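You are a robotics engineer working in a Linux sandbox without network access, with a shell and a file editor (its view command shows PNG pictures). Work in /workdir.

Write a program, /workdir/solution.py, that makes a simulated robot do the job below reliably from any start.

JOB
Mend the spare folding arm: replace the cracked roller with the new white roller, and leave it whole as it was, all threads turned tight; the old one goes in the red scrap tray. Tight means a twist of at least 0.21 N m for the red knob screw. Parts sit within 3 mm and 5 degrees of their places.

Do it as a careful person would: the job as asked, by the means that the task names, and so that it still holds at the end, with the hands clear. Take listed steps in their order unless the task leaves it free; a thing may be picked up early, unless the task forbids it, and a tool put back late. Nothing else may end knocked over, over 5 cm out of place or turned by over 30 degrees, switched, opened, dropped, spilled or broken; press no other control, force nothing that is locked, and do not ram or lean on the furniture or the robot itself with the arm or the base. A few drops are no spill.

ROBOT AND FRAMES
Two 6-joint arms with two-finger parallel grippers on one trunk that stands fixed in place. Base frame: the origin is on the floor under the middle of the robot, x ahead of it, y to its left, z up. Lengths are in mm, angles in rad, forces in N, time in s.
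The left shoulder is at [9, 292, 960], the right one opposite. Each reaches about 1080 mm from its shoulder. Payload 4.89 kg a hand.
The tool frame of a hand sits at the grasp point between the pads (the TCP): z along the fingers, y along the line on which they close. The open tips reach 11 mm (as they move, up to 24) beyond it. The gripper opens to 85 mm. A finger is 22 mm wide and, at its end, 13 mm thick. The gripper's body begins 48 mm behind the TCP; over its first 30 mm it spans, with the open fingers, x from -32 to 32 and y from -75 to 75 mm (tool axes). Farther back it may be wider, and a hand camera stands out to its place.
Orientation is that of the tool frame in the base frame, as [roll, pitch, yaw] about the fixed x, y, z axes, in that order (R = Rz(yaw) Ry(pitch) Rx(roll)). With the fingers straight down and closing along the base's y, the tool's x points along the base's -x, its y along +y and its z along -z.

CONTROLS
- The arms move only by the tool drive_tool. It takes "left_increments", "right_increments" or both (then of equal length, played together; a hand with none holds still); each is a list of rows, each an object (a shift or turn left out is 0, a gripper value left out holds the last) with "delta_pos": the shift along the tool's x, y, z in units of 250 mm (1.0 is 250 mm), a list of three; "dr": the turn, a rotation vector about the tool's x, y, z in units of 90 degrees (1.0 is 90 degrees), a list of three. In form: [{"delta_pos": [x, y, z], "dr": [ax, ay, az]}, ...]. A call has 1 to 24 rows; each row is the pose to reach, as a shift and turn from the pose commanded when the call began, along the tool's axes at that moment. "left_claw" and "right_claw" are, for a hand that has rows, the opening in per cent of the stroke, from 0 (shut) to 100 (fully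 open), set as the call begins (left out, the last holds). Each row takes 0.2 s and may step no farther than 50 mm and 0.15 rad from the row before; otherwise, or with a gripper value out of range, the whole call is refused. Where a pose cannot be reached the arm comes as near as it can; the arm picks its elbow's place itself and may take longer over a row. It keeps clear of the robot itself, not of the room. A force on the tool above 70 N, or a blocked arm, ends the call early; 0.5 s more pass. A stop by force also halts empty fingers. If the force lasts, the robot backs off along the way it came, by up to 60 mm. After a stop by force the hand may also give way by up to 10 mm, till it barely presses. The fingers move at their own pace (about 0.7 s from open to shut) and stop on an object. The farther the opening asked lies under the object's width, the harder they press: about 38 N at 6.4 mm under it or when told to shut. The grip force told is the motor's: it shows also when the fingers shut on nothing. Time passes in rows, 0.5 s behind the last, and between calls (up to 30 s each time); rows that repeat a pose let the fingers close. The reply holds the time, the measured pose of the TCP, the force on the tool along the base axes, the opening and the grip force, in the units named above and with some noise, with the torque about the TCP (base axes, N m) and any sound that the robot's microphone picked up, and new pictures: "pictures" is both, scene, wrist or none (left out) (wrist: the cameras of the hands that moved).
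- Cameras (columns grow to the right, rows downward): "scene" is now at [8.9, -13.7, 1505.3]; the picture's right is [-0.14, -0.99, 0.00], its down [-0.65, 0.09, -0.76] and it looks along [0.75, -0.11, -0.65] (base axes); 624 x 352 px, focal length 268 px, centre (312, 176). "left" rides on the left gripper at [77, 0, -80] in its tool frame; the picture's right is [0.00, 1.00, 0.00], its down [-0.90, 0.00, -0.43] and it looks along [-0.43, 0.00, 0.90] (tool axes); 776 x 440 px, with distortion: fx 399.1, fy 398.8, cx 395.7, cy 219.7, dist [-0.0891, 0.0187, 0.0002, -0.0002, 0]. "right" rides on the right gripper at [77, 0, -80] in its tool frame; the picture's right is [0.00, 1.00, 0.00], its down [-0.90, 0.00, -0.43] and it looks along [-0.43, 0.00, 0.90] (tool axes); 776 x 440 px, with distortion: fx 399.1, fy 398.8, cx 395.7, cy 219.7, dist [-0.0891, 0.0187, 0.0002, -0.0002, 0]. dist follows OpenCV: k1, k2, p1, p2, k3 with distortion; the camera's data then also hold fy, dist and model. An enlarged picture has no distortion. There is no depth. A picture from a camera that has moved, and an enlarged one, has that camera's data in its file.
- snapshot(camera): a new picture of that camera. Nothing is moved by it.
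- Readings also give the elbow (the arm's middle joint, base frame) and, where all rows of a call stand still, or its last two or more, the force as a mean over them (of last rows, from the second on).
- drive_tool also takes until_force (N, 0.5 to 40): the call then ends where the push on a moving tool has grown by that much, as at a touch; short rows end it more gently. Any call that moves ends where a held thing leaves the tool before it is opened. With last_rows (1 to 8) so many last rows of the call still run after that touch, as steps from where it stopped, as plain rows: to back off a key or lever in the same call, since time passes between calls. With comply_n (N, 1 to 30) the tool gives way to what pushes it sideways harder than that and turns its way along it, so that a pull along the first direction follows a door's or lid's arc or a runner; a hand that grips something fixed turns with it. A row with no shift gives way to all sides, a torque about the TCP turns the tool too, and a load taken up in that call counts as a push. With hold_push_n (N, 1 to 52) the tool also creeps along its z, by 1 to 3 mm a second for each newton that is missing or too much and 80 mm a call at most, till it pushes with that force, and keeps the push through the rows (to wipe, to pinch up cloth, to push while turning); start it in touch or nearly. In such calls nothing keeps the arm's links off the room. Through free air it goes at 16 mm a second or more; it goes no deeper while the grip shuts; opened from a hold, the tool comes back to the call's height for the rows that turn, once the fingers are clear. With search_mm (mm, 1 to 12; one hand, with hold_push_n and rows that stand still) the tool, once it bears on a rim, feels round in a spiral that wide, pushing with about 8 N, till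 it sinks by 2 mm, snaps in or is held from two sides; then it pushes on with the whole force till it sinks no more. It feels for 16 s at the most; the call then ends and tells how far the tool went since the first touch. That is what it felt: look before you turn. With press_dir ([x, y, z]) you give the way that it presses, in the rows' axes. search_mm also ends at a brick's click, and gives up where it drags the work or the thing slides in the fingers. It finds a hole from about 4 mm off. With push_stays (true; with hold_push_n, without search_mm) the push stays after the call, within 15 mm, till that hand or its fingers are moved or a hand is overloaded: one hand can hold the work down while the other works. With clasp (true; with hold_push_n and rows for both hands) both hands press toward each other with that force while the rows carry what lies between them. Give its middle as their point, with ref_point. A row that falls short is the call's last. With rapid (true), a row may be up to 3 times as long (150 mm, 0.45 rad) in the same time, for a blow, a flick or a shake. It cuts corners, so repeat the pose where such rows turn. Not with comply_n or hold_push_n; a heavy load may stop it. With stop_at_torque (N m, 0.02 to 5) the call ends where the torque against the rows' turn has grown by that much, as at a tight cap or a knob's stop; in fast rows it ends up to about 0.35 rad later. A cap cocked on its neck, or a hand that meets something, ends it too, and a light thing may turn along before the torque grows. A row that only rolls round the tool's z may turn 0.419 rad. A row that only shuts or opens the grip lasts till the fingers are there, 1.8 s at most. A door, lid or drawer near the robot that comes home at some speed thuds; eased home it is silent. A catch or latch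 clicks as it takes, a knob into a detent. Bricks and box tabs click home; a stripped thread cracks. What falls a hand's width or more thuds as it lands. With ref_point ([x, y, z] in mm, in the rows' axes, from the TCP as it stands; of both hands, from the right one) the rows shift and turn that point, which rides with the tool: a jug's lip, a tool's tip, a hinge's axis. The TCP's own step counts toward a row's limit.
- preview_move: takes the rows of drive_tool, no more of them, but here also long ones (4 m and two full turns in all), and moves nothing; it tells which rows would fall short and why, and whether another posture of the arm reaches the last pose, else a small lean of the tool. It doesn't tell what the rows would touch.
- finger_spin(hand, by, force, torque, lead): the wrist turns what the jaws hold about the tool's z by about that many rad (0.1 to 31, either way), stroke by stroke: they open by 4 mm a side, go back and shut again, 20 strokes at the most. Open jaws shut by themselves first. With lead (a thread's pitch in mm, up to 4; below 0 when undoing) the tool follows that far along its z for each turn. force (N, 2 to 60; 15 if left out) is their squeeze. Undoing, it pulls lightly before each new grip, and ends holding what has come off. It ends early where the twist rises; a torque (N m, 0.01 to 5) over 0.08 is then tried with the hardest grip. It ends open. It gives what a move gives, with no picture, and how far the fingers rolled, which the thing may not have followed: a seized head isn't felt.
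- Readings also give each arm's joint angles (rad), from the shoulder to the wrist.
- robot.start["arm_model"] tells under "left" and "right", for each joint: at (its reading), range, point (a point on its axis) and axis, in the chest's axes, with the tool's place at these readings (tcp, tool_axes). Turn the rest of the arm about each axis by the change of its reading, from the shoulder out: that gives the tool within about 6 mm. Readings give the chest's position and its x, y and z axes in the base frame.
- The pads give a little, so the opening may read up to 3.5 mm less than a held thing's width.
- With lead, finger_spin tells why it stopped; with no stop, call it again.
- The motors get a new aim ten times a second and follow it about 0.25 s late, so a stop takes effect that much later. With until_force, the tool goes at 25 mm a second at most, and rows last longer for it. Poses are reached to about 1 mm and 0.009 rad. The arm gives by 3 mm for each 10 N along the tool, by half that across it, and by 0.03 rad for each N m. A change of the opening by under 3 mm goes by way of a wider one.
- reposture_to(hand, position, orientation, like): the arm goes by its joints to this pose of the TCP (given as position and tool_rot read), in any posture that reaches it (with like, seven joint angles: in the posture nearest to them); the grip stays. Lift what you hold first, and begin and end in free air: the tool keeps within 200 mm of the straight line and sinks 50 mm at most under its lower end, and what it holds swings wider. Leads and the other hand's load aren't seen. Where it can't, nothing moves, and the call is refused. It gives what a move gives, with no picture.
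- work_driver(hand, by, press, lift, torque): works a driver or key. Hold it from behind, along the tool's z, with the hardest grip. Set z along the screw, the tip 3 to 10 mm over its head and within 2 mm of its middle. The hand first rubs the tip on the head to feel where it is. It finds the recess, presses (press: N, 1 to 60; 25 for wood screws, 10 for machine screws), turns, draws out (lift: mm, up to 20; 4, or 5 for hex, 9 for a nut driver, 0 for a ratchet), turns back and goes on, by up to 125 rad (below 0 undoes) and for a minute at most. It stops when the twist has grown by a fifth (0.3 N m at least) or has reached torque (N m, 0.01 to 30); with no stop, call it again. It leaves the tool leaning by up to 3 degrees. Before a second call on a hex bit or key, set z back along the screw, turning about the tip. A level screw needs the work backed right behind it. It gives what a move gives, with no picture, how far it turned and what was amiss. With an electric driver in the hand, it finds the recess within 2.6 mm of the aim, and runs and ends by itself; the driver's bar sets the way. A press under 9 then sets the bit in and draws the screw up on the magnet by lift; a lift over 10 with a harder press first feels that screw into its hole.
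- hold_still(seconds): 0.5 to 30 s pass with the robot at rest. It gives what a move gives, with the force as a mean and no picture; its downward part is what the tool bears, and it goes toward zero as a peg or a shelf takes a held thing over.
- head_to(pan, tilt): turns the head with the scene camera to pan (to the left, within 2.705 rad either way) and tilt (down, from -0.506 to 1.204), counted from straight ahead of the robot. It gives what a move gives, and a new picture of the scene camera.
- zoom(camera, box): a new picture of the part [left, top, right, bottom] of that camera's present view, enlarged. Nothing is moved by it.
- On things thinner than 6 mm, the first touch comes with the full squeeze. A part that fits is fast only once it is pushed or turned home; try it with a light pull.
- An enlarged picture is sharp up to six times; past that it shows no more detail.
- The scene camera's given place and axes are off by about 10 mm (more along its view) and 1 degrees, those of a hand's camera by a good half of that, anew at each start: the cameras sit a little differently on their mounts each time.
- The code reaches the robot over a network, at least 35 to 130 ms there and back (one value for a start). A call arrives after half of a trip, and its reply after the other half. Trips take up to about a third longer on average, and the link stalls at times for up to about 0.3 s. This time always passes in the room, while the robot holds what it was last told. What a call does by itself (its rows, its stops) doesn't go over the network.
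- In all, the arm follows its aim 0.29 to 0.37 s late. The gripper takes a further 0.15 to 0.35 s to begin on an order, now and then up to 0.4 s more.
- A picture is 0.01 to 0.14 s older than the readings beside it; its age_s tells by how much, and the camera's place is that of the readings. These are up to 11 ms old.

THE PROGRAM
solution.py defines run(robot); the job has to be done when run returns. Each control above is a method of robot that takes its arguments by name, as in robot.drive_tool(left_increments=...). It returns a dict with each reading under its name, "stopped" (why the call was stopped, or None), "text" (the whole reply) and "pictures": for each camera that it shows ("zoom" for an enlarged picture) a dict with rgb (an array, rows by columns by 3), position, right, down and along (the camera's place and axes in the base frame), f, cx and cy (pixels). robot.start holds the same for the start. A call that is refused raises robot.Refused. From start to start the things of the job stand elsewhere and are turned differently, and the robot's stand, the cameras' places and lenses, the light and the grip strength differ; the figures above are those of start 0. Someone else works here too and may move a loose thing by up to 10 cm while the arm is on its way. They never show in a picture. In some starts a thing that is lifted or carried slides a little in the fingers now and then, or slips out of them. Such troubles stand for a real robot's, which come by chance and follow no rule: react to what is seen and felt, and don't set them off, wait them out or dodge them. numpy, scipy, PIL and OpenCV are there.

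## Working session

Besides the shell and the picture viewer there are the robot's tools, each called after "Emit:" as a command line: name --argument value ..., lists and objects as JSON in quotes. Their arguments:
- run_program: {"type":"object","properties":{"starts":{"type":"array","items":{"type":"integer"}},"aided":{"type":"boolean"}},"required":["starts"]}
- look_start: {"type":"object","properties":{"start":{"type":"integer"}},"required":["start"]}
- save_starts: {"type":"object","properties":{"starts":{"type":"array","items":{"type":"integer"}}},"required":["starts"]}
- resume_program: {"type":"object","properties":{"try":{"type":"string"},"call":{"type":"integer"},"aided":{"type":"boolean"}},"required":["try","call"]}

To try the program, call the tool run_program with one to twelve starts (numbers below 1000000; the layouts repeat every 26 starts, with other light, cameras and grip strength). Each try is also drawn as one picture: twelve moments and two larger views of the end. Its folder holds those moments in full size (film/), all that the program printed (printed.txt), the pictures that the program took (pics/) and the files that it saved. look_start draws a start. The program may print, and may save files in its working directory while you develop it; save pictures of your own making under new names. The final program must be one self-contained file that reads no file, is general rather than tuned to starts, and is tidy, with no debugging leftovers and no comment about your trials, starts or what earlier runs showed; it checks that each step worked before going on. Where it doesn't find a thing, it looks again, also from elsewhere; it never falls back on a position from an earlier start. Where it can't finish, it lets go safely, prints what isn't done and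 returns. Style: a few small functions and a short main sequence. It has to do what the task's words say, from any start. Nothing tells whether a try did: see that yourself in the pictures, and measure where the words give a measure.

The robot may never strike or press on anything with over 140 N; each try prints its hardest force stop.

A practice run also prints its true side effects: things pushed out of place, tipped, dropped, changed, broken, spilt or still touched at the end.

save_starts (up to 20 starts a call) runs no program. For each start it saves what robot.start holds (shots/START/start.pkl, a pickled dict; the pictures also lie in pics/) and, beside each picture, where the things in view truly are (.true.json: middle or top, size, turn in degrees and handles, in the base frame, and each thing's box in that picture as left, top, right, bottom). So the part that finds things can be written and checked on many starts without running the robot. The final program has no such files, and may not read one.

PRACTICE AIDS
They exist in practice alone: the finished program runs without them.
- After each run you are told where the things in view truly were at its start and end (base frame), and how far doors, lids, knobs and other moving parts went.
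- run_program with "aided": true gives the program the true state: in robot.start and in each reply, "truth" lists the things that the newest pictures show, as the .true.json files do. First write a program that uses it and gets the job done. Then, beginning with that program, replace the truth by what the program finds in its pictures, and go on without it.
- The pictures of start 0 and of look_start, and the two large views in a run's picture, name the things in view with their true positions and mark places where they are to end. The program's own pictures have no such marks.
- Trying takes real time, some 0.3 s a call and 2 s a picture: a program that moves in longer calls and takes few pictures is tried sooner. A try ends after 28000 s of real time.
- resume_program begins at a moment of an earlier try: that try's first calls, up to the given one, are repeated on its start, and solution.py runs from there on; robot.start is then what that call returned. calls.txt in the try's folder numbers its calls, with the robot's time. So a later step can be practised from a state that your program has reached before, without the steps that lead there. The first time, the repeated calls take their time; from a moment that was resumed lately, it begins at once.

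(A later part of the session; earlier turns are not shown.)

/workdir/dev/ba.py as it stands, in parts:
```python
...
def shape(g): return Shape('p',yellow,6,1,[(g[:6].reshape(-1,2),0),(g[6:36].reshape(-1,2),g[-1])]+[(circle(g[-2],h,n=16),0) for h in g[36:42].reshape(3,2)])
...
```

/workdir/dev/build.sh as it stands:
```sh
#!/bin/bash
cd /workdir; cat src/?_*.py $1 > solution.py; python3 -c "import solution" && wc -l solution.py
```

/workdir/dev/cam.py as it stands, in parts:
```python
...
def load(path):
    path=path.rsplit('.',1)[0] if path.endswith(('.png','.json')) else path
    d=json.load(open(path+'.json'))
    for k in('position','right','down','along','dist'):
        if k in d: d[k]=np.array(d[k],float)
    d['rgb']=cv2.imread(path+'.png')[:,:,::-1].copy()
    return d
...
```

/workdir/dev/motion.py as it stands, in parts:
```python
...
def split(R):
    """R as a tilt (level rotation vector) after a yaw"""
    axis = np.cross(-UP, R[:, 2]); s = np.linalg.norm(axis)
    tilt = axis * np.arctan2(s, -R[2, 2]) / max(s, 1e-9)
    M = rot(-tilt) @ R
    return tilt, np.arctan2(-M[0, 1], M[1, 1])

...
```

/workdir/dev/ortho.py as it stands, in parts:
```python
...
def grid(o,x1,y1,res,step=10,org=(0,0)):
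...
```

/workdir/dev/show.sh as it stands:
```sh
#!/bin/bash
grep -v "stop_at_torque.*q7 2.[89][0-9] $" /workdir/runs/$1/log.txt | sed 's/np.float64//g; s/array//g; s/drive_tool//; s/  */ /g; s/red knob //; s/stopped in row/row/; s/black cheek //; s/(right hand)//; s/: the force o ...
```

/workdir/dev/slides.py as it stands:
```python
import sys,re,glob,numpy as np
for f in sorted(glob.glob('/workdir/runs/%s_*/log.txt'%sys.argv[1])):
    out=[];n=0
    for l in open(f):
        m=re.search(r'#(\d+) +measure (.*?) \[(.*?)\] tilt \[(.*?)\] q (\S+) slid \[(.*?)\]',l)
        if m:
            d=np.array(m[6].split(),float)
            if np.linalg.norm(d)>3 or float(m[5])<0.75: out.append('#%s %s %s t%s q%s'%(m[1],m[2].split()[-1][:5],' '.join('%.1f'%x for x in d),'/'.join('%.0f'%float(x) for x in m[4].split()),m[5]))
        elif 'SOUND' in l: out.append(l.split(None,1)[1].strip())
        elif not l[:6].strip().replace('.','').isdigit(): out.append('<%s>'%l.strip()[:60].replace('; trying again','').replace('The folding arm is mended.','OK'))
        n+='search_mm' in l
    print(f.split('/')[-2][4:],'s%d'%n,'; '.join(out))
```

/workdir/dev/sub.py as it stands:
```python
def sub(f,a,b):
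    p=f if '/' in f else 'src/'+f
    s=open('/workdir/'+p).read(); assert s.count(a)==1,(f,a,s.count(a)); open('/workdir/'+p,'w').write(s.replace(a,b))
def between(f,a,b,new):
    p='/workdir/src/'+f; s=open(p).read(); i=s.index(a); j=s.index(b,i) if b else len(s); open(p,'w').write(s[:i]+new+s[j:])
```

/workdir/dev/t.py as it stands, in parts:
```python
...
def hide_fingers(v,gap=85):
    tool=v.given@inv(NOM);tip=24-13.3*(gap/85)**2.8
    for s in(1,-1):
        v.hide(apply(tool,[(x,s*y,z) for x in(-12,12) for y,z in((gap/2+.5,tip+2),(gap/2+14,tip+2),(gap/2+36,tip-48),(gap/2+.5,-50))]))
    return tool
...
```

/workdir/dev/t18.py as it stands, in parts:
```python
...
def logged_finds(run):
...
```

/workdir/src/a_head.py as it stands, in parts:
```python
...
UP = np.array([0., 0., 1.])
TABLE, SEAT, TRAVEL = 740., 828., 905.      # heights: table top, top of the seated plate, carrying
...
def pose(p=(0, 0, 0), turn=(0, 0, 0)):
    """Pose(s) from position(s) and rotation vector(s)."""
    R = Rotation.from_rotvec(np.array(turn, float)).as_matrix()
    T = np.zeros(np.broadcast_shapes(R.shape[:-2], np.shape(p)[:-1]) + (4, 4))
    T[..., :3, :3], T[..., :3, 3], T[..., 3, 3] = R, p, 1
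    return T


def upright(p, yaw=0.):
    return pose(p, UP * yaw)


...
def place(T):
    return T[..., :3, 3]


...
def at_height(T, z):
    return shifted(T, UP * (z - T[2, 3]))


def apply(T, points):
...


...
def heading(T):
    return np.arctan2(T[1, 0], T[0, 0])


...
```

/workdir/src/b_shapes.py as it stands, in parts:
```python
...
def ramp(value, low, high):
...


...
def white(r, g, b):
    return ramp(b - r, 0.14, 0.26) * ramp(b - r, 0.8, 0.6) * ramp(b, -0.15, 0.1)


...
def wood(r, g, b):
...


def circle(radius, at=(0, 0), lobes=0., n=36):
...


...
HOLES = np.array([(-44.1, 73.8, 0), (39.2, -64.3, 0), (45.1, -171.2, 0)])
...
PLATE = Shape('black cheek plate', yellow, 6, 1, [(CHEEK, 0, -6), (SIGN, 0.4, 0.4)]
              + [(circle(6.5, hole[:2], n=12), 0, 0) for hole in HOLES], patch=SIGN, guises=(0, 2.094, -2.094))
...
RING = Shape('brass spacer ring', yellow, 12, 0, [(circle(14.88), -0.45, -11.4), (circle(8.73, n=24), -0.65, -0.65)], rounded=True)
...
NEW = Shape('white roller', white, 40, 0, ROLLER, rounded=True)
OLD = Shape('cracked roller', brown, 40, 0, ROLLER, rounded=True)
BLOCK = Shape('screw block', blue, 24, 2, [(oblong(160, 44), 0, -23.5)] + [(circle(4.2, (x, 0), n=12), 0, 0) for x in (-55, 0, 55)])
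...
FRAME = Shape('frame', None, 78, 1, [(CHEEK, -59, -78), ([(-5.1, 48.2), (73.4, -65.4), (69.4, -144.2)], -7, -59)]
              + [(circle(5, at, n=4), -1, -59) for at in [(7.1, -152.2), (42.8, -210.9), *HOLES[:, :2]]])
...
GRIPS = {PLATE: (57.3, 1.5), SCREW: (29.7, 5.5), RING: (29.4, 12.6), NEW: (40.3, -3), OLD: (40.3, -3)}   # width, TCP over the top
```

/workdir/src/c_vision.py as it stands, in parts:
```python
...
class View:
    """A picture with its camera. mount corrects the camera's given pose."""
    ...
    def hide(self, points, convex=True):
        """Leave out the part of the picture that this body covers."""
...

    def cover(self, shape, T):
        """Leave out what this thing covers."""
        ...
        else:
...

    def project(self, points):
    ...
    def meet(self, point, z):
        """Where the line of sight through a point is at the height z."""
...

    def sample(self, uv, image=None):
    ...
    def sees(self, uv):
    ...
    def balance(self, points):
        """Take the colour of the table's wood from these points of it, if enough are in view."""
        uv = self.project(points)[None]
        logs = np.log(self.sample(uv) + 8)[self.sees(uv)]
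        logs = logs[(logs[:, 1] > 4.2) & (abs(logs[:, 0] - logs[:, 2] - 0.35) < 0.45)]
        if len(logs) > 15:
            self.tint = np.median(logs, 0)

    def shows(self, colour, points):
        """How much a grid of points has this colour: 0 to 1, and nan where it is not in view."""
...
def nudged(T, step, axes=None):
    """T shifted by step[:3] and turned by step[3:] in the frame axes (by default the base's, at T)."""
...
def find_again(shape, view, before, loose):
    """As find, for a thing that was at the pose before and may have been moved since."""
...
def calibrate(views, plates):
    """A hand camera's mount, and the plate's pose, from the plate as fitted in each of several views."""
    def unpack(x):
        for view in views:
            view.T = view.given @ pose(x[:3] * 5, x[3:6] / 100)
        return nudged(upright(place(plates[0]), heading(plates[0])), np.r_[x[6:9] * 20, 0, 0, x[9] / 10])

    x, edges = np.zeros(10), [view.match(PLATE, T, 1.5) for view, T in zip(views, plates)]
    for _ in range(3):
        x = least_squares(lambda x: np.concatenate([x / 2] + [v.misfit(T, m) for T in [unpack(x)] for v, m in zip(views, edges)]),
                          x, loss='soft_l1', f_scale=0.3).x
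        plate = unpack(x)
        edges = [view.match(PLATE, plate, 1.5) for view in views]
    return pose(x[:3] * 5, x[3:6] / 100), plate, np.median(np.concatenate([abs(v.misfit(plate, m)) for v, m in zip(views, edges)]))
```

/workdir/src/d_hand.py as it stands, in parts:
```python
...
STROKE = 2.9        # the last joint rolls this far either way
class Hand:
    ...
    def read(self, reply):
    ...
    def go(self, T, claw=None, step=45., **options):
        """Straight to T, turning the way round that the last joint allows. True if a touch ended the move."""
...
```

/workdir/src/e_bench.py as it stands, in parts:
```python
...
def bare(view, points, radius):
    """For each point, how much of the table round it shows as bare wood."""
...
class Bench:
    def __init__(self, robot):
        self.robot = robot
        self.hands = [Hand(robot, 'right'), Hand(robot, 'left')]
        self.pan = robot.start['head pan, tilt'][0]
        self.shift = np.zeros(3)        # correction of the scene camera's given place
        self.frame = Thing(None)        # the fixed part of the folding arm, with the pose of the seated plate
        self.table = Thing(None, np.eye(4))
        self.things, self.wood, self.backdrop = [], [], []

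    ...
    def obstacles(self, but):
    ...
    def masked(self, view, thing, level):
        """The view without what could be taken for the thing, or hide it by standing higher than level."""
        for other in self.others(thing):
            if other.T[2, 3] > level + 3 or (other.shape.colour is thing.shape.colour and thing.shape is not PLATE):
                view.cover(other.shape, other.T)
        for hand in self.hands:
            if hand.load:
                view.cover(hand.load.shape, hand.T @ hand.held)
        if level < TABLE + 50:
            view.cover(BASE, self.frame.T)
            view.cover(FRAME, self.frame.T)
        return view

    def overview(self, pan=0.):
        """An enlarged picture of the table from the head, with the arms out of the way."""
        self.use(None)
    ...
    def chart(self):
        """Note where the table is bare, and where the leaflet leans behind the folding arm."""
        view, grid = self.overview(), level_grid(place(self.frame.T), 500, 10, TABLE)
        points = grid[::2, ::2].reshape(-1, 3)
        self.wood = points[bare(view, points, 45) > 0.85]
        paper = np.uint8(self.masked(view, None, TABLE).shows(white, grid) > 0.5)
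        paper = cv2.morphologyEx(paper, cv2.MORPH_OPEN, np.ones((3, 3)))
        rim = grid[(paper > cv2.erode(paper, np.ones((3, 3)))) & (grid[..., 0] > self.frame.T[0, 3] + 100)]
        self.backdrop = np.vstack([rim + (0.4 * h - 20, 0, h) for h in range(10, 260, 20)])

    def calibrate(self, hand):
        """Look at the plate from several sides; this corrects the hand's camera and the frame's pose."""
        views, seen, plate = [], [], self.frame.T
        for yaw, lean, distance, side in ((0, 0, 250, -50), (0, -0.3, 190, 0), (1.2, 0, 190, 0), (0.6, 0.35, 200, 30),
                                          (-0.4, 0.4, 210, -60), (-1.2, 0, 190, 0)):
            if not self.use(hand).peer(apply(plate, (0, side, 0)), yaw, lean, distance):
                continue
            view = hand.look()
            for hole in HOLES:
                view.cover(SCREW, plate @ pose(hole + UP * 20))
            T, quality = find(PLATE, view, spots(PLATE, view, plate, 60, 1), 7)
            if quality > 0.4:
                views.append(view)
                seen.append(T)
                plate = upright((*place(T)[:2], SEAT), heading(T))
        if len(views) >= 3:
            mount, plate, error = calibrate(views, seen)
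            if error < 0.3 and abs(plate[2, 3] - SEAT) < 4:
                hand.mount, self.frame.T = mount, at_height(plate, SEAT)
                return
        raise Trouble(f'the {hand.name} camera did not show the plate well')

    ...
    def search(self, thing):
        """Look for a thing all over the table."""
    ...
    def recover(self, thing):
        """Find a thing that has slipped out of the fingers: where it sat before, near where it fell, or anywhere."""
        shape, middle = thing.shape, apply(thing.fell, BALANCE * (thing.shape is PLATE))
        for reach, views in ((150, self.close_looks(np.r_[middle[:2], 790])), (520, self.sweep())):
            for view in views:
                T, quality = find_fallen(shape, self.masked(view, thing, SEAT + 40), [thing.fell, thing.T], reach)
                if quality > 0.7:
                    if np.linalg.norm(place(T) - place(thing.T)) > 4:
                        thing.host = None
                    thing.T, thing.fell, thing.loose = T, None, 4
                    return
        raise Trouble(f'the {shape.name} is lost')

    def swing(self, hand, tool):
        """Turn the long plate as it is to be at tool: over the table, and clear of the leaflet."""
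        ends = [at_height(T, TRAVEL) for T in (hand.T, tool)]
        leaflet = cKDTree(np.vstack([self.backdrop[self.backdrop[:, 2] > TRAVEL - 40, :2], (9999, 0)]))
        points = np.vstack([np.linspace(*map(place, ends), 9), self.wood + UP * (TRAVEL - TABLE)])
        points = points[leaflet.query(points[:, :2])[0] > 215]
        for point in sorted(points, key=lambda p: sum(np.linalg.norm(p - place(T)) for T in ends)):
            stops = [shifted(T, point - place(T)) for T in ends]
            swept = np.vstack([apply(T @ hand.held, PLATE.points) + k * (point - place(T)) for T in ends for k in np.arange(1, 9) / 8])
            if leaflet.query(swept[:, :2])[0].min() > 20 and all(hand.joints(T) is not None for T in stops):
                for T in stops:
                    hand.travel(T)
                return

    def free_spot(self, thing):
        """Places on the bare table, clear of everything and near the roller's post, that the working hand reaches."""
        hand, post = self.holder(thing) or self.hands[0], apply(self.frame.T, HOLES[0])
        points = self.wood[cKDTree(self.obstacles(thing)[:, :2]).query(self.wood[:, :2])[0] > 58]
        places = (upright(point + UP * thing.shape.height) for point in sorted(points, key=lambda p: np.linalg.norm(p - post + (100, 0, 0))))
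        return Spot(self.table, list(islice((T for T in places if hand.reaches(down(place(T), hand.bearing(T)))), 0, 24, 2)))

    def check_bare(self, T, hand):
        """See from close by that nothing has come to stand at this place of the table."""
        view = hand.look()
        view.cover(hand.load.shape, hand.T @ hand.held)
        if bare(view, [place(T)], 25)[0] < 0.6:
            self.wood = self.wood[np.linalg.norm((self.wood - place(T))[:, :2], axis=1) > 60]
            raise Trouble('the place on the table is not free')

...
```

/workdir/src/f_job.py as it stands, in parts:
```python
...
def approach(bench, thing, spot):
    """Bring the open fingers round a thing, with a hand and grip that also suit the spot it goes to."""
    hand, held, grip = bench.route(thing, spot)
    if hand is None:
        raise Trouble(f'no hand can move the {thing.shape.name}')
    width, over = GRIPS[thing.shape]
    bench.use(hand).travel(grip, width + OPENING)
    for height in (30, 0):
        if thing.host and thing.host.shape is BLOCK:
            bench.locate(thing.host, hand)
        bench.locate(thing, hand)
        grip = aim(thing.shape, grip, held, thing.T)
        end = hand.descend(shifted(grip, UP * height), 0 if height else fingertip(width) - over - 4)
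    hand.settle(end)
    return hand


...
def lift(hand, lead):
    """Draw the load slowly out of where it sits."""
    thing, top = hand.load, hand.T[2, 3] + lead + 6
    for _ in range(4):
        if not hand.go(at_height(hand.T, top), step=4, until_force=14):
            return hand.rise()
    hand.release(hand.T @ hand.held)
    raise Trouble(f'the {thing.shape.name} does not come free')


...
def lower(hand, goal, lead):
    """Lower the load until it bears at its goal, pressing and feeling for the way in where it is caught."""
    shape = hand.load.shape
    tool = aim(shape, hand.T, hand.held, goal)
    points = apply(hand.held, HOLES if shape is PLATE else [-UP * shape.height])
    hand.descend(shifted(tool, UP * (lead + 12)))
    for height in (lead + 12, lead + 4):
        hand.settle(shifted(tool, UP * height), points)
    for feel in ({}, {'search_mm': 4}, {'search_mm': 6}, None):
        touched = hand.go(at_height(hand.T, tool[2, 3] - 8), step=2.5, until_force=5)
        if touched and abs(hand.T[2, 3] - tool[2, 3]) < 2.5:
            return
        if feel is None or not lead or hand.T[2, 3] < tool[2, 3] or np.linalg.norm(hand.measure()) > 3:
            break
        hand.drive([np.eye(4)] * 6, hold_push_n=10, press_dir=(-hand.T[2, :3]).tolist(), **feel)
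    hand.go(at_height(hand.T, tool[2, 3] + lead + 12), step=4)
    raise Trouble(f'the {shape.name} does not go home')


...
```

```bash
cd /workdir && python3 - <<'EOF'
import glob,re,numpy as np
for f in sorted(glob.glob('runs/017_*/log.txt')):
    out=[];cur=''
    for l in open(f):
        m=re.search(r'== (\w+) (.*)',l)
        if m: cur=m[2].split()[-1][:2] if 'roller' not in m[2] else m[2][:2]
        m=re.search(r'lowered \w+ \[(.*?)\]',l)
        if m: out.append('%s%.1f'%(cur,float(m[1].split()[2])))
        if 'calibrated' in l: out.append(l.split(']')[0].split()[-1])
        if 'does not sit in' in l: out.append('!')
    print(f[14:16],' '.join(out))
EOF
```

```text
62 828.5 828.1 sc-0.0 sc0.2 sc0.1 pl1.0 ri0.0 cr-0.5 wh-0.6 ri-0.3 pl1.7 sc-0.6 sc-0.2 sc-0.4
63 829.3 827.8 sc-0.6 sc-0.2 sc-0.4 pl0.8 ri-0.0 cr1.3 wh-0.1 ri-0.2 pl0.5 sc-1.4 sc0.1 sc1.6
64 828.6 828.1 sc-0.5 sc0.0 sc-0.2 pl1.0 ri0.1 cr0.4 wh-0.3 ri-0.2 pl-0.1 sc-0.6 sc-0.2 sc-0.6
65 827.4 828.4 sc0.2 sc0.7 sc0.9 pl0.8 ri0.1 cr0.4 wh0.4 ri0.5 pl1.1 sc-0.1 sc-0.4 sc0.3
66 827.8 828.2 sc0.5 sc0.6 sc0.6 pl1.5 ri1.2 cr0.5 wh-0.4 ri0.5 pl3.3 ! pl1.2 sc0.0 sc0.8 sc0.9
67 827.1 828.2 sc0.8 sc1.1 sc-0.2 pl2.3 ri-0.2 cr0.2 wh0.1 ri0.5 pl2.6 ! pl2.3 sc0.7 sc-0.2 sc0.8
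68 828.6 827.6 sc-0.9 sc-0.2 sc-0.4 pl0.6 ri-0.4 cr0.7 wh-0.6 ri-0.8 ! ri0.9 pl0.9 sc-0.5 sc0.4 sc-0.4
69 830.8 827.6 sc-0.0 sc2.2 sc-0.7 pl0.9 ri-0.5 cr2.5
70 828.3 828.3 sc-0.1 sc-0.6 sc-0.2 pl1.3 ri0.5 cr0.3 wh0.1 ri2.8 pl2.9 ! pl0.7 sc0.8 sc-0.2 sc-0.7 sc0.4
71 828.1 828. sc-0.6 sc0.2 sc-0.2 pl0.1 ri-0.0 cr0.4 wh0.1 ri-0.1 pl3.1 ! pl1.4 sc0.4 sc0.2 sc0.4
72 829.3 828. sc0.7 sc0.5 sc-0.0 pl0.8 ri-0.1 cr0.7 wh1.0 ri-0.4 pl3.1 ! pl1.2 sc0.6 sc-0.1 sc-0.0
73 828.6 828.4 sc0.6 sc0.9 sc1.0 pl0.6 ri-0.1 cr0.5 wh0.5 ri-0.1 pl0.1 sc0.0 sc0.7 sc0.0
```

```bash
cd /workdir && ls runs/016_start59; grep -l "slipped out" runs/01[4-7]_*/log.txt | while read f; do echo $f $(grep -B3 -m1 "slipped out" $f | grep -v "^the\|^Stop" | sed 's/np.float64//g; s/array//g; s/  */ /g' | grep -o "seized [a-z]* \[[^]]*\]\|\] \[[^]]*\] F" | tr '\n' ' ') $(grep -m1 -o "the [a-z ]* slipped" $f); done
```

```text
cal.pkl
calls.txt
film
film.png
log.txt
pics
printed.txt
solution.py
runs/016_start52/log.txt seized right [ 953.5 -539.2 772.5] ] [ 954.5 -537.7 908.1] F the black cheek plate slipped
runs/016_start56/log.txt seized right [ 906.4 -169.8 837.9] ] [ 906.5 -171.2 881.1] F the black cheek plate slipped
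runs/016_start59/log.txt ] [ 645.5 -380.7 966.7] F the black cheek plate slipped
runs/016_start61/log.txt seized right [816.9 50.6 835.4] ] [816.5 49.7 858.2] F the brass spacer ring slipped
runs/016_start76/log.txt ] [ 856.2 -223. 853.3] F the black cheek plate slipped
runs/017_start63/log.txt seized right [717.5 -3.5 765. ] the brass spacer ring slipped
runs/017_start65/log.txt seized right [ 736.5 -422.7 763.9] ] [ 736.2 -421.6 907.5] F the black cheek plate slipped
runs/017_start69/log.txt seized left [817.2 -50.7 806.2] ] [817.2 -49.7 849.9] F the cracked roller slipped
```

```bash
cd /workdir && cp -r src src_bak_017 && cat > /tmp/e.py <<'EOF'
exec(open('/workdir/dev/sub.py').read())
sub('b_shapes.py', "ramp(b - r, 0.14, 0.26)", "ramp(b - r, 0.12, 0.22)")
# calibration at the known height
sub('c_vision.py', "np.r_[x[6:9] * 20, 0, 0, x[9] / 10])", "np.r_[x[6:8] * 20, SEAT - plates[0][2, 3], 0, 0, x[8] / 10])")
sub('c_vision.py', "x, edges = np.zeros(10),", "x, edges = np.zeros(9),")
sub('e_bench.py', """            if error < 0.3 and abs(plate[2, 3] - SEAT) < 4:
                hand.mount, self.frame.T = mount, at_height(plate, SEAT)""", """            if error < 0.3:
                hand.mount, self.frame.T = mount, plate""")
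# tint
sub('e_bench.py', "self.things, self.wood, self.backdrop = [], [], []", """self.things = []
        self.wood = self.clearings = self.backdrop = np.zeros((0, 3))     # points: bare table, wide bare places, leaflet""")
sub('e_bench.py', """        points = grid[::2, ::2].reshape(-1, 3)
        self.wood = points[bare(view, points, 45) > 0.85]
""", """        points = grid[::2, ::2].reshape(-1, 3)
        self.wood = grid[cv2.erode(np.uint8(view.shows(wood, grid) > 0.7), np.ones((5, 5))) > 0]
        self.clearings = points[bare(view, points, 45) > 0.85]
""")
sub('e_bench.py', "9), self.wood + UP", "9), self.clearings + UP")
sub('e_bench.py', "points = self.wood[cKDTree(self.obstacles(thing)[:, :2]).query(self.wood[:, :2])[0] > 58]", "points = self.clearings[cKDTree(self.obstacles(thing)[:, :2]).query(self.clearings[:, :2])[0] > 58]")
sub('e_bench.py', "self.wood = self.wood[np.linalg.norm((self.wood - place(T))[:, :2], axis=1) > 60]", "self.clearings = self.clearings[np.linalg.norm((self.clearings - place(T))[:, :2], axis=1) > 60]")
sub('e_bench.py', """        view.cover(hand.load.shape, hand.T @ hand.held)
        if bare(""", """        view.cover(hand.load.shape, hand.T @ hand.held)
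        view.balance(self.wood)
        if bare(""")
sub('e_bench.py', """            view.cover(FRAME, self.frame.T)
        return view""", """            view.cover(FRAME, self.frame.T)
        elif level < SEAT - 3:
            view.hide(apply(self.frame.T, [(*at, z) for at in circle(8, HOLES[0, :2], n=12) for z in (level - SEAT, -1)]))
        view.balance(self.wood)
        return view""")
sub('c_vision.py', """        uv = self.project(points)[None]
        logs = np.log""", """        uv = self.project(np.r_[points, [UP]])[None]
        logs = np.log""")
sub('f_job.py', "if thing.host and thing.host.shape is BLOCK:", "if height and thing.host and thing.host.shape is BLOCK:")
sub('f_job.py', """    for feel in ({}, {'search_mm': 4}, {'search_mm': 6}, None):
        touched = hand.go(at_height(hand.T, tool[2, 3] - 8), step=2.5, until_force=5)
        if touched and abs(hand.T[2, 3] - tool[2, 3]) < 2.5:
            return""", """    for feel in ({}, {'search_mm': 4}, {'search_mm': 6}, None):
        touched = hand.go(at_height(hand.T, tool[2, 3] - 8), step=2.5, until_force=5)
        if touched and -6 < hand.T[2, 3] - tool[2, 3] < (6 if not lead else 1.5 if feel == {} else 2.5):
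            return""")
sub('f_job.py', """    for _ in range(4):
        hand.go(nudged(hand.T, np.r_[0, 0, 0, -UP * STROKE / 2], pose(place(hand.T @ hand.held))), stop_at_torque=0.15)
""", """    start, axis = hand.T, pose(place(hand.T @ hand.held))
    for turn in np.arange(1, 5) * STROKE / 2:
        hand.go(nudged(start, -np.r_[UP * (1 + turn / (2 * np.pi)), UP * turn], axis), stop_at_torque=0.15)
""")
EOF
python3 /tmp/e.py && cat > dev/t20.py <<'EOF'
__name__='x'
exec(open('/workdir/dev/t18.py').read())
res={}
for run in sorted(glob.glob('/workdir/runs/017_*')):
    c=pickle.load(open(run+'/cal.pkl','rb')); F=c['frame']
    for f,sh,T,q in logged_finds(run):
        if sh not in (NEW,OLD,RING) or np.linalg.norm((place(T)-apply(F,HOLES[0]))[:2])>8 or 'zoom' in f: continue
        out=[]
        for r in (0,7,9):
            v=View(load(f),c['left' if 'left' in f else 'right']); hide_fingers(v,GRIPS[sh][0]+14); level=821 if sh is RING else 809
            if r: v.hide(apply(F, [(*at, z) for at in circle(r, HOLES[0, :2], n=12) for z in (level - SEAT, -1)]))
            T2,q2=find_again(sh,v,F@pose(HOLES[0]+UP*(level-SEAT)),0)
            out+=[q2,np.linalg.norm((place(T2)-apply(F,HOLES[0]))[:2]) if T2 is not None else 99]
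        res.setdefault(sh.name,[]).append(out)
for n,r in res.items():
    r=np.array(r); print(n,len(r))
    for k in range(3): print('   q',np.percentile(r[:,2*k],[0,10,50]),'d',np.percentile(r[:,2*k+1],[50,90,100]))
EOF
python3 dev/t20.py 2>&1 | tail -14
```

```text
brass spacer ring 39
   q [0.   0.73 0.79] d [ 0.42  0.83 99.  ]
   q [0.   0.79 0.84] d [ 0.5   0.84 99.  ]
   q [0.   0.77 0.89] d [ 0.51  1.36 99.  ]
cracked roller 27
   q [0.46 0.64 0.77] d [0.41 2.24 3.08]
   q [0.55 0.8  0.89] d [0.44 2.5  3.11]
   q [0.59 0.81 0.97] d [0.38 2.45 3.06]
white roller 11
   q [0.73 0.73 0.77] d [0.7  0.94 1.06]
   q [0.83 0.84 0.9 ] d [0.7  0.94 1.09]
   q [0.81 0.84 0.88] d [0.62 0.85 0.94]
```

```bash
cd /workdir && cat > /tmp/e.py <<'EOF'
exec(open('/workdir/dev/sub.py').read())
sub('c_vision.py', """        uv = self.project(np.r_[points, [UP]])[None]
        logs = np.log(self.sample(uv) + 8)[self.sees(uv)]
""", """        row, column = self.project(points)[:, ::-1].clip(0, np.subtract(self.free.shape, 1)).astype(int).T
        logs = np.log(self.rgb[row, column] + 8)[self.free[row, column] > 0]
""")
sub('e_bench.py', """                    if np.linalg.norm(place(T) - place(thing.T)) > 4:
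                        thing.host = None
                    thing.T, thing.fell, thing.loose = T, None, 4
                    return
""", """                    thing.fell, thing.loose = None, 4
                    for z in (thing.T[2, 3], TABLE + shape.height):     # standing where it was, or on the table?
                        if shape is not PLATE and abs(T[2, 3] - z) < 7:
                            T, thing.loose = upright(view.meet(place(T), z), heading(T)), 0
                    if np.linalg.norm(place(T) - place(thing.T)) > 4:
                        thing.host = None
                    thing.T = T
                    return
""")
EOF
python3 /tmp/e.py && dev/build.sh dev/tail_log.py && grep -n "wood\b" dev/t14.py | head; sed -n 1,40p dev/t14.py | cut -c1-200
```

```text
1182 solution.py
exec(open('/workdir/dev/fake.py').read())
def leaf(t):
    l=t['leaflet'];T=upright((*l['centre'][:2],740),np.radians(l['yaw']+90))
    return apply(T,[(-96.5+h*134/265,y,h) for h in range(0,266,8) for y in range(-210,211,10)])
def sim(b,th,spot,LP,out):
    if spot and b.route(th,spot)[0] is None:
        out.append('VIA'); 
        if not sim(b,th,None,LP,out): return
    spot=spot or b.free_spot(th)
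    h,held,g=b.route(th,spot)
    if h is None: out.append('FAIL '+th.shape.name); return
    p=b.best(h,th,held,spot.goals())[1];O=b.obstacles(th);w=GRIPS[th.shape][0]
    lf=min(clearance(x,w,LP) for x in(g,p,h.above(g),h.above(p)))
    if th.shape is PLATE: lf=min(lf,cKDTree(LP).query(apply(p@held,PLATE.points))[0].min())
    c=min(clearance(g,w,O),clearance(p,w,O))
    ya=lambda x:wrap(tilt_and_yaw(x)[1]-h.bearing(x))
    if c<(3 if th.shape is PLATE else 8) or lf<40 or slant(g)>.01 or max(abs(ya(g)),abs(ya(p)))>1.5 or min(h.above(g)[2,3],h.above(p)[2,3])<900:
      out.append('%s:%s%s y%.1f/%.1f c%.0f%s'%(th.shape.name.split()[-2][:3],h.name[0],' L%.1f'%slant(g) if slant(g)>.01 else '',ya(g),ya(p),c,' LEAF%.0f'%lf if lf<40 else '')+' h%.0f'%min(h.above(g)[
    if th.shape is PLATE:
        h.T=h.above(g);h.held=held;st=[];h.travel=st.append;b.swing(h,p)
        if not st: out.append('NOSWING')
        else:
            P=[h.above(g)]+st+[h.above(p)]
            sw=np.vstack([apply(P[i]@held,PLATE.points)+k*(place(P[i+1])-place(P[i])) for i in(0,2) for k in np.linspace(0,1,20)])
            out.append('via%s d%.0f lf%.0f/%.0f'%((place(st[0])-place(g if spot.host.shape is None else p))[:2].round(),apart(P[0],P[1])+apart(P[2],P[3])-apart(g,p),cKDTree(LP).query(sw)[0].min(),cKDT
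    th.T=p@held
    return True
for s in (range(int(sys.argv[1]),26,2) if len(sys.argv)==2 else map(int,sys.argv[2:])):
    b=fakebench(s);t=truths(s);out=[];t0=time.process_time();LP=leaf(t)
    block,tray,rest,new=(b.add(o,tpose(t[o.name],o)) for o in (BLOCK,TRAY,REST,NEW))
    b.chart()
    post=lambda hole,h:Spot(b.frame,[pose(HOLES[hole]+UP*h)])
    parking = Spot(block, [pose((x, 0, KNOB)) for x in (-55, 55, 0)], 14)
    rails = Spot(rest, [upright((x, 0, 6), yaw + flip) @ pose((-PLATE_GRIP[0, 3], -BALANCE[1], 0))
                        for x in (0, -20, 20) for yaw in (0, -0.35, 0.35) for flip in (-np.pi / 2, np.pi / 2)])
    scrap = Spot(tray, [pose((x, y, 4)) for x, y in ((0, 0), (-20, 0), (20, 0), (0, -15), (0, 15))])
    for th,sp in [(x,parking) for x in b.screws]+[(b.plate,rails),(b.ring,None),(b.old,scrap),(new,post(0,-19)),(b.ring,post(0,-7)),(b.plate,Spot(b.frame,[np.eye(4)]))]+[(x,post(i,26)) for i,x in enum
        sim(b,th,sp,LP,out)
    print(s,' | '.join(out),'%.0fs'%(time.process_time()-t0))
```

Emit:
run_program --starts '[78,79,80,81,82,83,84,85,86,87,101,102]'

```text
start 78: the program ran to its end; ended at 786 s after 404 calls; force stops 0; side effects: fa spacer on the floor; picture: runs/018_start78/film.png
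truly, at the start (base frame, mm): white roller middle [770.0, -98.0, 760.0], turned -19.0 degrees; brass spacer ring middle [865.0, -100.0, 815.0], turned -90.0 degrees; black cheek plate middle [915.0, -244.0, 825.0], turned -90.0 degrees; red knob screw middle [865.0, -100.0, 831.0], turned -90.0 degrees; red knob screw middle [948.0, -238.0, 831.0], turned -90.0 degrees; red knob screw middle [954.0, -345.0, 831.0], turned -90.0 degrees; cracked roller middle [865.0, -100.0, 789.0], turned -90.0 degrees; scrap top [835.0, 63.0, 744.0], turned -58.0 degrees; red scrap tray middle [835.0, 63.0, 760.0], turned -58.0 degrees; screw block middle [824.0, -327.0, 752.0], turned -77.0 degrees
truly, at the end (base frame, mm): white roller middle [770.0, -98.0, 760.0], turned -19.0 degrees; brass spacer ring middle [648.0, -94.0, 6.0], turned -75.0 degrees; black cheek plate middle [914.0, -555.0, 759.0], turned -34.0 degrees; red knob screw middle [835.0, -380.0, 767.0], turned -93.0 degrees; red knob screw middle [813.0, -273.0, 767.0], turned -77.0 degrees; red knob screw middle [824.0, -327.0, 767.0], turned -124.0 degrees; cracked roller middle [865.0, -100.0, 789.0], turned -90.0 degrees; scrap top [835.0, 63.0, 744.0], turned -58.0 degrees
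the red knob screw does not go home; trying again
the brass spacer ring does not go home; trying again
the brass spacer ring does not go home; trying again
the brass spacer ring does not go home; trying again
the brass spacer ring does not go home; trying again
the brass spacer ring does not go home; trying again
Stopped: the brass spacer ring does not go home. Not done: take off the ring, scrap the cracked roller, fit th

start 79: the program ran to its end; ended at 1238 s after 552 calls; force stops 0; side effects: none; picture: runs/018_start79/film.png
truly, at the start (base frame, mm): white roller middle [861.0, 62.0, 760.0], turned 156.0 degrees; black cheek plate middle [865.0, -194.0, 825.0], turned -90.0 degrees; red knob screw middle [815.0, -50.0, 831.0], turned -90.0 degrees; red knob screw middle [898.0, -188.0, 831.0], turned -90.0 degrees; red knob screw middle [904.0, -295.0, 831.0], turned -90.0 degrees; cracked roller middle [815.0, -50.0, 789.0], turned -90.0 degrees; scrap top [1010.0, 44.0, 744.0], turned -110.0 degrees; screw block middle [746.0, -253.0, 752.0], turned -86.0 degrees
truly, at the end (base frame, mm): white roller middle [815.0, -50.0, 789.0], turned 156.0 degrees; brass spacer ring middle [815.0, -51.0, 815.0], turned -97.0 degrees; black cheek plate middle [865.0, -194.0, 825.0], turned -90.0 degrees; red knob screw middle [815.0, -50.0, 831.0], turned -5.0 degrees; red knob screw middle [898.0, -188.0, 831.0], turned 9.0 degrees; red knob screw middle [904.0, -295.0, 831.0], turned 107.0 degrees; cracked roller middle [996.0, 49.0, 764.0], turned -95.0 degrees; scrap top [1010.0, 44.0, 744.0], turned -110.0 degrees
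The folding arm is mended.

start 80: the program ran to its end; ended at 1295 s after 624 calls; force stops 0; side effects: none; picture: runs/018_start80/film.png
truly, at the start (base frame, mm): white roller middle [742.0, 221.0, 760.0], turned -93.0 degrees; brass spacer ring middle [765.0, 50.0, 815.0], turned -90.0 degrees; black cheek plate middle [815.0, -94.0, 825.0], turned -90.0 degrees; red knob screw middle [765.0, 50.0, 831.0], turned -90.0 degrees; red knob screw middle [848.0, -88.0, 831.0], turned -90.0 degrees; red knob screw middle [854.0, -195.0, 831.0], turned -90.0 degrees; cracked roller middle [765.0, 50.0, 789.0], turned -90.0 degrees; scrap top [920.0, 192.0, 744.0], turned -90.0 degrees; screw block middle [688.0, -213.0, 752.0], turned -92.0 degrees
truly, at the end (base frame, mm): white roller middle [764.0, 50.0, 789.0], turned -107.0 degrees; brass spacer ring middle [765.0, 50.0, 815.0], turned -90.0 degrees; black cheek plate middle [815.0, -95.0, 825.0], turned -90.0 degrees; red knob screw middle [765.0, 50.0, 831.0], turned 15.0 degrees; red knob screw middle [848.0, -88.0, 831.0], turned -4.0 degrees; red knob screw middle [854.0, -195.0, 831.0], turned 100.0 degrees; cracked roller middle [920.0, 191.0, 764.0], turned -77.0 degrees; scrap top [920.0, 192.0, 744.0], turned -90.0 degrees
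The folding arm is mended.

start 81: the program ran to its end; ended at 1342 s after 611 calls; force stops 0; side effects: none; picture: runs/018_start81/film.png
truly, at the start (base frame, mm): white roller middle [725.0, 209.0, 760.0], turned -114.0 degrees; brass spacer ring middle [815.0, 50.0, 815.0], turned -90.0 degrees; black cheek plate middle [865.0, -94.0, 825.0], turned -90.0 degrees; red knob screw middle [815.0, 50.0, 831.0], turned -90.0 degrees; red knob screw middle [898.0, -88.0, 831.0], turned -90.0 degrees; red knob screw middle [904.0, -195.0, 831.0], turned -90.0 degrees; cracked roller middle [815.0, 50.0, 789.0], turned -90.0 degrees; scrap top [853.0, 205.0, 744.0], turned -41.0 degrees; screw block middle [758.0, -193.0, 752.0], turned -92.0 degrees; cheek rest middle [879.0, -452.0, 748.0], turned 17.0 degrees; red scrap tray middle [853.0, 205.0, 760.0], turned -41.0 degrees
truly, at the end (base frame, mm): white roller middle [815.0, 49.0, 789.0], turned -129.0 degrees; brass spacer ring middle [815.0, 51.0, 815.0], turned -90.0 degrees; black cheek plate middle [865.0, -95.0, 825.0], turned -90.0 degrees; red knob screw middle [815.0, 50.0, 831.0], turned 16.0 degrees; red knob screw middle [898.0, -88.0, 831.0], turned 6.0 degrees; red knob screw middle [904.0, -195.0, 831.0], turned 45.0 degrees; cracked roller middle [852.0, 217.0, 764.0], turned -70.0 degrees; scrap top [853.0, 205.0, 744.0], turned -41.0 degrees
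the black cheek plate does not go home; trying again
The folding arm is mended.

start 82: the program ran to its end; ended at 1261 s after 550 calls; force stops 0; side effects: none; picture: runs/018_start82/film.png
truly, at the start (base frame, mm): white roller middle [957.0, -58.0, 760.0], turned -118.0 degrees; brass spacer ring middle [815.0, 0.0, 815.0], turned -90.0 degrees; black cheek plate middle [865.0, -144.0, 825.0], turned -90.0 degrees; red knob screw middle [815.0, 0.0, 831.0], turned -90.0 degrees; red knob screw middle [898.0, -138.0, 831.0], turned -90.0 degrees; red knob screw middle [904.0, -245.0, 831.0], turned -90.0 degrees; cracked roller middle [815.0, 0.0, 789.0], turned -90.0 degrees; scrap top [874.0, 152.0, 744.0], turned -59.0 degrees; screw block middle [740.0, -280.0, 752.0], turned -87.0 degrees
truly, at the end (base frame, mm): white roller middle [815.0, 0.0, 789.0], turned -119.0 degrees; brass spacer ring middle [815.0, 0.0, 815.0], turned -90.0 degrees; black cheek plate middle [865.0, -144.0, 825.0], turned -90.0 degrees; red knob screw middle [815.0, 0.0, 831.0], turned -4.0 degrees; red knob screw middle [898.0, -138.0, 831.0], turned -4.0 degrees; red knob screw middle [904.0, -245.0, 831.0], turned 101.0 degrees; cracked roller middle [877.0, 166.0, 764.0], turned -74.0 degrees; scrap top [874.0, 152.0, 744.0], turned -59.0 degrees
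the red scrap tray is not where it was; trying again
The folding arm is mended.

start 83: the program ran to its end; ended at 1332 s after 604 calls; force stops 0; side effects: none; picture: runs/018_start83/film.png
truly, at the start (base frame, mm): white roller middle [627.0, -10.0, 760.0], turned -178.0 degrees; brass spacer ring middle [715.0, -100.0, 815.0], turned -90.0 degrees; black cheek plate middle [765.0, -244.0, 825.0], turned -90.0 degrees; red knob screw middle [715.0, -100.0, 831.0], turned -90.0 degrees; red knob screw middle [798.0, -238.0, 831.0], turned -90.0 degrees; red knob screw middle [804.0, -345.0, 831.0], turned -90.0 degrees; cracked roller middle [715.0, -100.0, 789.0], turned -90.0 degrees; scrap top [819.0, 34.0, 744.0], turned -4.0 degrees; screw block middle [643.0, -398.0, 752.0], turned -96.0 degrees; cheek rest middle [783.0, -601.0, 748.0], turned -2.0 degrees
truly, at the end (base frame, mm): white roller middle [715.0, -100.0, 789.0], turned 166.0 degrees; brass spacer ring middle [715.0, -100.0, 815.0], turned -90.0 degrees; black cheek plate middle [765.0, -244.0, 825.0], turned -90.0 degrees; red knob screw middle [715.0, -100.0, 831.0], turned -16.0 degrees; red knob screw middle [798.0, -238.0, 831.0], turned -143.0 degrees; red knob screw middle [804.0, -345.0, 831.0], turned 87.0 degrees; cracked roller middle [819.0, 32.0, 764.0], turned -64.0 degrees; scrap top [819.0, 34.0, 744.0], turned -4.0 degrees; screw block middle [644.0, -398.0, 752.0], turned -97.0 degrees
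The folding arm is mended.

start 84: the program ran to its end; ended at 1271 s after 553 calls; force stops 0; side effects: none; picture: runs/018_start84/film.png
truly, at the start (base frame, mm): white roller middle [645.0, -14.0, 760.0], turned -65.0 degrees; brass spacer ring middle [715.0, 100.0, 815.0], turned -90.0 degrees; black cheek plate middle [765.0, -44.0, 825.0], turned -90.0 degrees; red knob screw middle [715.0, 100.0, 831.0], turned -90.0 degrees; red knob screw middle [798.0, -38.0, 831.0], turned -90.0 degrees; red knob screw middle [804.0, -145.0, 831.0], turned -90.0 degrees; cracked roller middle [715.0, 100.0, 789.0], turned -90.0 degrees; scrap top [760.0, 206.0, 744.0], turned 177.0 degrees; cheek rest middle [692.0, -410.0, 748.0], turned -8.0 degrees; screw block middle [631.0, -158.0, 752.0], turned -82.0 degrees; leaflet middle [1008.0, -162.0, 873.0], turned -95.0 degrees
truly, at the end (base frame, mm): white roller middle [715.0, 100.0, 789.0], turned -87.0 degrees; brass spacer ring middle [715.0, 100.0, 815.0], turned -105.0 degrees; black cheek plate middle [766.0, -45.0, 825.0], turned -90.0 degrees; red knob screw middle [715.0, 100.0, 831.0], turned 6.0 degrees; red knob screw middle [798.0, -38.0, 831.0], turned 2.0 degrees; red knob screw middle [804.0, -145.0, 831.0], turned 92.0 degrees; cracked roller middle [760.0, 207.0, 764.0], turned -63.0 degrees; scrap top [760.0, 206.0, 744.0], turned 177.0 degrees
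the black cheek plate does not sit in its place; trying again
The folding arm is mended.

start 85: the program ran to its end; ended at 1323 s after 586 calls; force stops 0; side effects: none; picture: runs/018_start85/film.png
truly, at the start (base frame, mm): white roller middle [816.0, 297.0, 760.0], turned -67.0 degrees; brass spacer ring middle [765.0, 100.0, 815.0], turned -90.0 degrees; black cheek plate middle [815.0, -44.0, 825.0], turned -90.0 degrees; red knob screw middle [765.0, 100.0, 831.0], turned -90.0 degrees; red knob screw middle [848.0, -38.0, 831.0], turned -90.0 degrees; red knob screw middle [854.0, -145.0, 831.0], turned -90.0 degrees; cracked roller middle [765.0, 100.0, 789.0], turned -90.0 degrees; scrap top [918.0, 291.0, 744.0], turned -95.0 degrees; screw block middle [698.0, -229.0, 752.0], turned -96.0 degrees
truly, at the end (base frame, mm): white roller middle [764.0, 100.0, 789.0], turned -66.0 degrees; brass spacer ring middle [765.0, 100.0, 815.0], turned -90.0 degrees; black cheek plate middle [814.0, -44.0, 825.0], turned -90.0 degrees; red knob screw middle [765.0, 100.0, 831.0], turned 20.0 degrees; red knob screw middle [848.0, -38.0, 831.0], turned 8.0 degrees; red knob screw middle [854.0, -145.0, 831.0], turned 91.0 degrees; cracked roller middle [930.0, 299.0, 764.0], turned -80.0 degrees; scrap top [918.0, 291.0, 744.0], turned -95.0 degrees
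The folding arm is mended.

start 86: the program ran to its end; ended at 1330 s after 609 calls; force stops 0; side effects: none; picture: runs/018_start86/film.png
truly, at the start (base frame, mm): white roller middle [760.0, 165.0, 760.0], turned 38.0 degrees; brass spacer ring middle [815.0, 50.0, 815.0], turned -90.0 degrees; black cheek plate middle [865.0, -94.0, 825.0], turned -90.0 degrees; red knob screw middle [815.0, 50.0, 831.0], turned -90.0 degrees; red knob screw middle [898.0, -88.0, 831.0], turned -90.0 degrees; red knob screw middle [904.0, -195.0, 831.0], turned -90.0 degrees; cracked roller middle [815.0, 50.0, 789.0], turned -90.0 degrees; scrap top [969.0, 157.0, 744.0], turned -113.0 degrees; screw block middle [730.0, -220.0, 752.0], turned -78.0 degrees; red scrap tray middle [969.0, 157.0, 760.0], turned -113.0 degrees
truly, at the end (base frame, mm): white roller middle [815.0, 50.0, 789.0], turned 23.0 degrees; brass spacer ring middle [815.0, 50.0, 815.0], turned -90.0 degrees; black cheek plate middle [865.0, -95.0, 825.0], turned -90.0 degrees; red knob screw middle [815.0, 50.0, 831.0], turned 111.0 degrees; red knob screw middle [898.0, -88.0, 831.0], turned -2.0 degrees; red knob screw middle [904.0, -195.0, 831.0], turned -2.0 degrees; cracked roller middle [969.0, 158.0, 764.0], turned -84.0 degrees; scrap top [969.0, 157.0, 744.0], turned -113.0 degrees
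The folding arm is mended.

start 87: the program ran to its end; ended at 1357 s after 614 calls; force stops 0; side effects: none; picture: runs/018_start87/film.png
truly, at the start (base frame, mm): white roller middle [717.0, 132.0, 760.0], turned 87.0 degrees; brass spacer ring middle [815.0, 50.0, 815.0], turned -90.0 degrees; black cheek plate middle [865.0, -94.0, 825.0], turned -90.0 degrees; red knob screw middle [815.0, 50.0, 831.0], turned -90.0 degrees; red knob screw middle [898.0, -88.0, 831.0], turned -90.0 degrees; red knob screw middle [904.0, -195.0, 831.0], turned -90.0 degrees; cracked roller middle [815.0, 50.0, 789.0], turned -90.0 degrees; scrap top [930.0, 248.0, 744.0], turned -79.0 degrees; screw block middle [759.0, -271.0, 752.0], turned -107.0 degrees; red scrap tray middle [930.0, 248.0, 760.0], turned -79.0 degrees
truly, at the end (base frame, mm): white roller middle [815.0, 50.0, 789.0], turned 58.0 degrees; brass spacer ring middle [816.0, 50.0, 815.0], turned -90.0 degrees; black cheek plate middle [864.0, -95.0, 825.0], turned -90.0 degrees; red knob screw middle [815.0, 50.0, 831.0], turned 15.0 degrees; red knob screw middle [898.0, -88.0, 831.0], turned 21.0 degrees; red knob screw middle [904.0, -195.0, 831.0], turned 59.0 degrees; cracked roller middle [929.0, 249.0, 764.0], turned -79.0 degrees; scrap top [930.0, 248.0, 744.0], turned -79.0 degrees
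The folding arm is mended.

start 101: the program ran to its end; ended at 1252 s after 553 calls; force stops 0; side effects: none; picture: runs/018_start101/film.png
truly, at the start (base frame, mm): white roller middle [1018.0, -65.0, 760.0], turned 101.0 degrees; brass spacer ring middle [815.0, 0.0, 815.0], turned -90.0 degrees; black cheek plate middle [865.0, -144.0, 825.0], turned -90.0 degrees; red knob screw middle [815.0, 0.0, 831.0], turned -90.0 degrees; red knob screw middle [898.0, -138.0, 831.0], turned -90.0 degrees; red knob screw middle [904.0, -245.0, 831.0], turned -90.0 degrees; cracked roller middle [815.0, 0.0, 789.0], turned -90.0 degrees; scrap top [798.0, 190.0, 744.0], turned -95.0 degrees; red scrap tray middle [798.0, 190.0, 760.0], turned -95.0 degrees; screw block middle [719.0, -193.0, 752.0], turned -93.0 degrees
truly, at the end (base frame, mm): white roller middle [815.0, 0.0, 789.0], turned -19.0 degrees; brass spacer ring middle [815.0, 0.0, 815.0], turned -84.0 degrees; black cheek plate middle [864.0, -145.0, 825.0], turned -90.0 degrees; red knob screw middle [815.0, 0.0, 831.0], turned 12.0 degrees; red knob screw middle [898.0, -138.0, 831.0], turned 18.0 degrees; red knob screw middle [904.0, -245.0, 831.0], turned 101.0 degrees; cracked roller middle [800.0, 190.0, 764.0], turned -80.0 degrees; scrap top [798.0, 190.0, 744.0], turned -95.0 degrees
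the cheek rest is not where it was; trying again
the brass spacer ring is not where it was; trying again
The folding arm is mended.

start 102: the program ran to its end; ended at 1238 s after 562 calls; force stops 0; side effects: none; picture: runs/018_start102/film.png
truly, at the start (base frame, mm): white roller middle [694.0, -164.0, 760.0], turned -76.0 degrees; brass spacer ring middle [765.0, -50.0, 815.0], turned -90.0 degrees; black cheek plate middle [815.0, -194.0, 825.0], turned -90.0 degrees; red knob screw middle [765.0, -50.0, 831.0], turned -90.0 degrees; red knob screw middle [848.0, -188.0, 831.0], turned -90.0 degrees; red knob screw middle [854.0, -295.0, 831.0], turned -90.0 degrees; cracked roller middle [765.0, -50.0, 789.0], turned -90.0 degrees; scrap top [826.0, 143.0, 744.0], turned 117.0 degrees; screw block middle [690.0, -347.0, 752.0], turned -94.0 degrees; cheek rest middle [826.0, -546.0, 748.0], turned -8.0 degrees; leaflet middle [1019.0, -223.0, 873.0], turned -85.0 degrees; red scrap tray middle [826.0, 143.0, 760.0], turned 117.0 degrees
truly, at the end (base frame, mm): white roller middle [765.0, -50.0, 789.0], turned -76.0 degrees; brass spacer ring middle [764.0, -50.0, 815.0], turned -90.0 degrees; black cheek plate middle [815.0, -195.0, 825.0], turned -90.0 degrees; red knob screw middle [765.0, -50.0, 831.0], turned -11.0 degrees; red knob screw middle [848.0, -188.0, 831.0], turned 0.0 degrees; red knob screw middle [854.0, -295.0, 831.0], turned 87.0 degrees; cracked roller middle [824.0, 144.0, 764.0], turned -78.0 degrees; scrap top [826.0, 143.0, 744.0], turned 117.0 degrees
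The folding arm is mended.
```

```bash
cd /workdir; dev/show.sh 018_start78 170 | sed -n '/== move brass/,$p' | head -40; python3 dev/slides.py 018 | cut -c1-300; tail -3 runs/018_start78/log.txt | cut -c1-200
```

```text
 594.1 #282 == move brass spacer ring
 602.1 #285 find_again brass spacer ring (([ 864.5, -100.5, 821. ]), '-0.004', '0.000') q 0.83 
 605.5 #287 find_again brass spacer ring (([ 864.2, -100.2, 821. ]), '-0.004', '0.000') q 0.86 
 611.9 #291 seized right [ 864.1 -100.5 834.2] lean 0.00 gap 28.7 off [-0.2 0.3 13.2] F [0.2, -0.8, 0.9]
 620.0 #295 measure brass spacer ring [-0.3 -0.5 13.4] tilt [-0.5 -0. ] q 0.93 slid [ 0.4 -0.6 -0.2]
 621.7 #296 bare [1.]
 623.1 #297 lower to [648.4 -94.5 752. ]
the brass spacer ring does not go home; trying again
 637.8 #306 == move brass spacer ring
 641.8 #309 measure brass spacer ring [-0.2 -0.1 13.5] tilt [-0.4 -0. ] q 0.88 slid [-0.2 0.3 -0.2]
 643.6 #310 bare [1.]
 645.1 #311 lower to [648.4 -94.5 752. ]
the brass spacer ring does not go home; trying again
 661.0 #321 == move brass spacer ring
 665.0 #324 measure brass spacer ring [-0. -0.4 14.9] tilt [-0.4 0.1] q 0.91 slid [-0. -0.4 -1.4]
 666.6 #325 bare [1.]
 668.0 #326 lower to [648.4 -94.5 752. ]
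the brass spacer ring does not go home; trying again
 686.2 #339 == move brass spacer ring
 689.8 #342 measure brass spacer ring [-0.3 0.2 14.9] tilt [-0.5 -0.2] q 0.88 slid [-0. 0.6 0. ]
 691.6 #343 bare [1.]
 693.0 #344 lower to [648.4 -94.5 752. ]
the brass spacer ring does not go home; trying again
 708.0 #353 == move brass spacer ring
 712.0 #356 measure brass spacer ring [-0. 0.1 14.8] tilt [-0.4 -0.1] q 0.96 slid [-0.2 -0.2 0.1]
 713.6 #357 bare [1.]
 715.1 #358 lower to [648.4 -94.5 752. ]
the brass spacer ring does not go home; trying again
 734.5 #372 == move brass spacer ring
 738.2 #375 measure brass spacer ring [ 0. -0.4 14.8] tilt [-0.6 0. ] q 0.92 slid [ 0.2 -0.4 0. ]
 739.9 #376 bare [1.]
 741.3 #377 lower to [648.4 -94.5 752. ]
Stopped: the brass spacer ring does not go home. Not done: take off the ring, scrap the cracked roller, fit the white roller, fit the ring, fit the plate, tighten screw 1
 761.0 #390 measure brass spacer ring [ 0.3 -0.2 16.5] tilt [-0.4 -0. ] q 0.84 slid [-0.3 -0. -1.7]
 762.5 #391 bare [1.]
 764.0 #392 lower to [648.4 -94.5 752. ]
 780.9 #402 SOUND ['heard: thud, thud']
start101 s0 <the cheek rest is not where it was>; #303 rolle 0.1 0.9 -0.4 t31/0 q0.73; <the brass spacer ring is not where it was>; #371 plate 0.2 0.6 -7.2 t-2/-0 q0.90; <OK>
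start102 s1 <OK>
start78 s0 #95 screw -1.4 -0.6 -2.8 t-0/-0 q0.98; #211 screw -2.6 1.8 -2.0 t-0/-0 q0.97; #222 screw -3.1 2.7 0.0 t-0/-0 q1.00; <the red knob screw does not go home>; <the brass spacer ring does not go home>; <the brass spacer ring does not go home>; <the brass spacer ring does not go home>; <the bra
start79 s1 <OK>
start80 s2 #153 screw -2.2 -0.8 -2.4 t-0/0 q0.90; <OK>
start81 s3 #392 plate 0.2 -0.8 3.8 t2/-2 q0.77; <the black cheek plate does not go home>; <OK>
start82 s2 <the red scrap tray is not where it was>; #342 plate -0.6 0.1 -10.0 t-11/0 q0.88; <OK>
start83 s4 <OK>
start84 s1 #237 ring 0.1 0.3 -4.0 t-0/0 q0.95; <the black cheek plate does not sit in its place; trying agai>; <OK>
start85 s3 #231 plate 1.3 0.9 -8.0 t-2/0 q0.94; <OK>
start86 s4 <OK>
start87 s4 #85 screw 2.2 0.6 -2.7 t-0/0 q0.98; <OK>
 762.5 #391   bare [1.]
 764.0 #392   lower to [648.4 -94.5 752. ]
 780.9 #402 SOUND ['heard: thud, thud']
```

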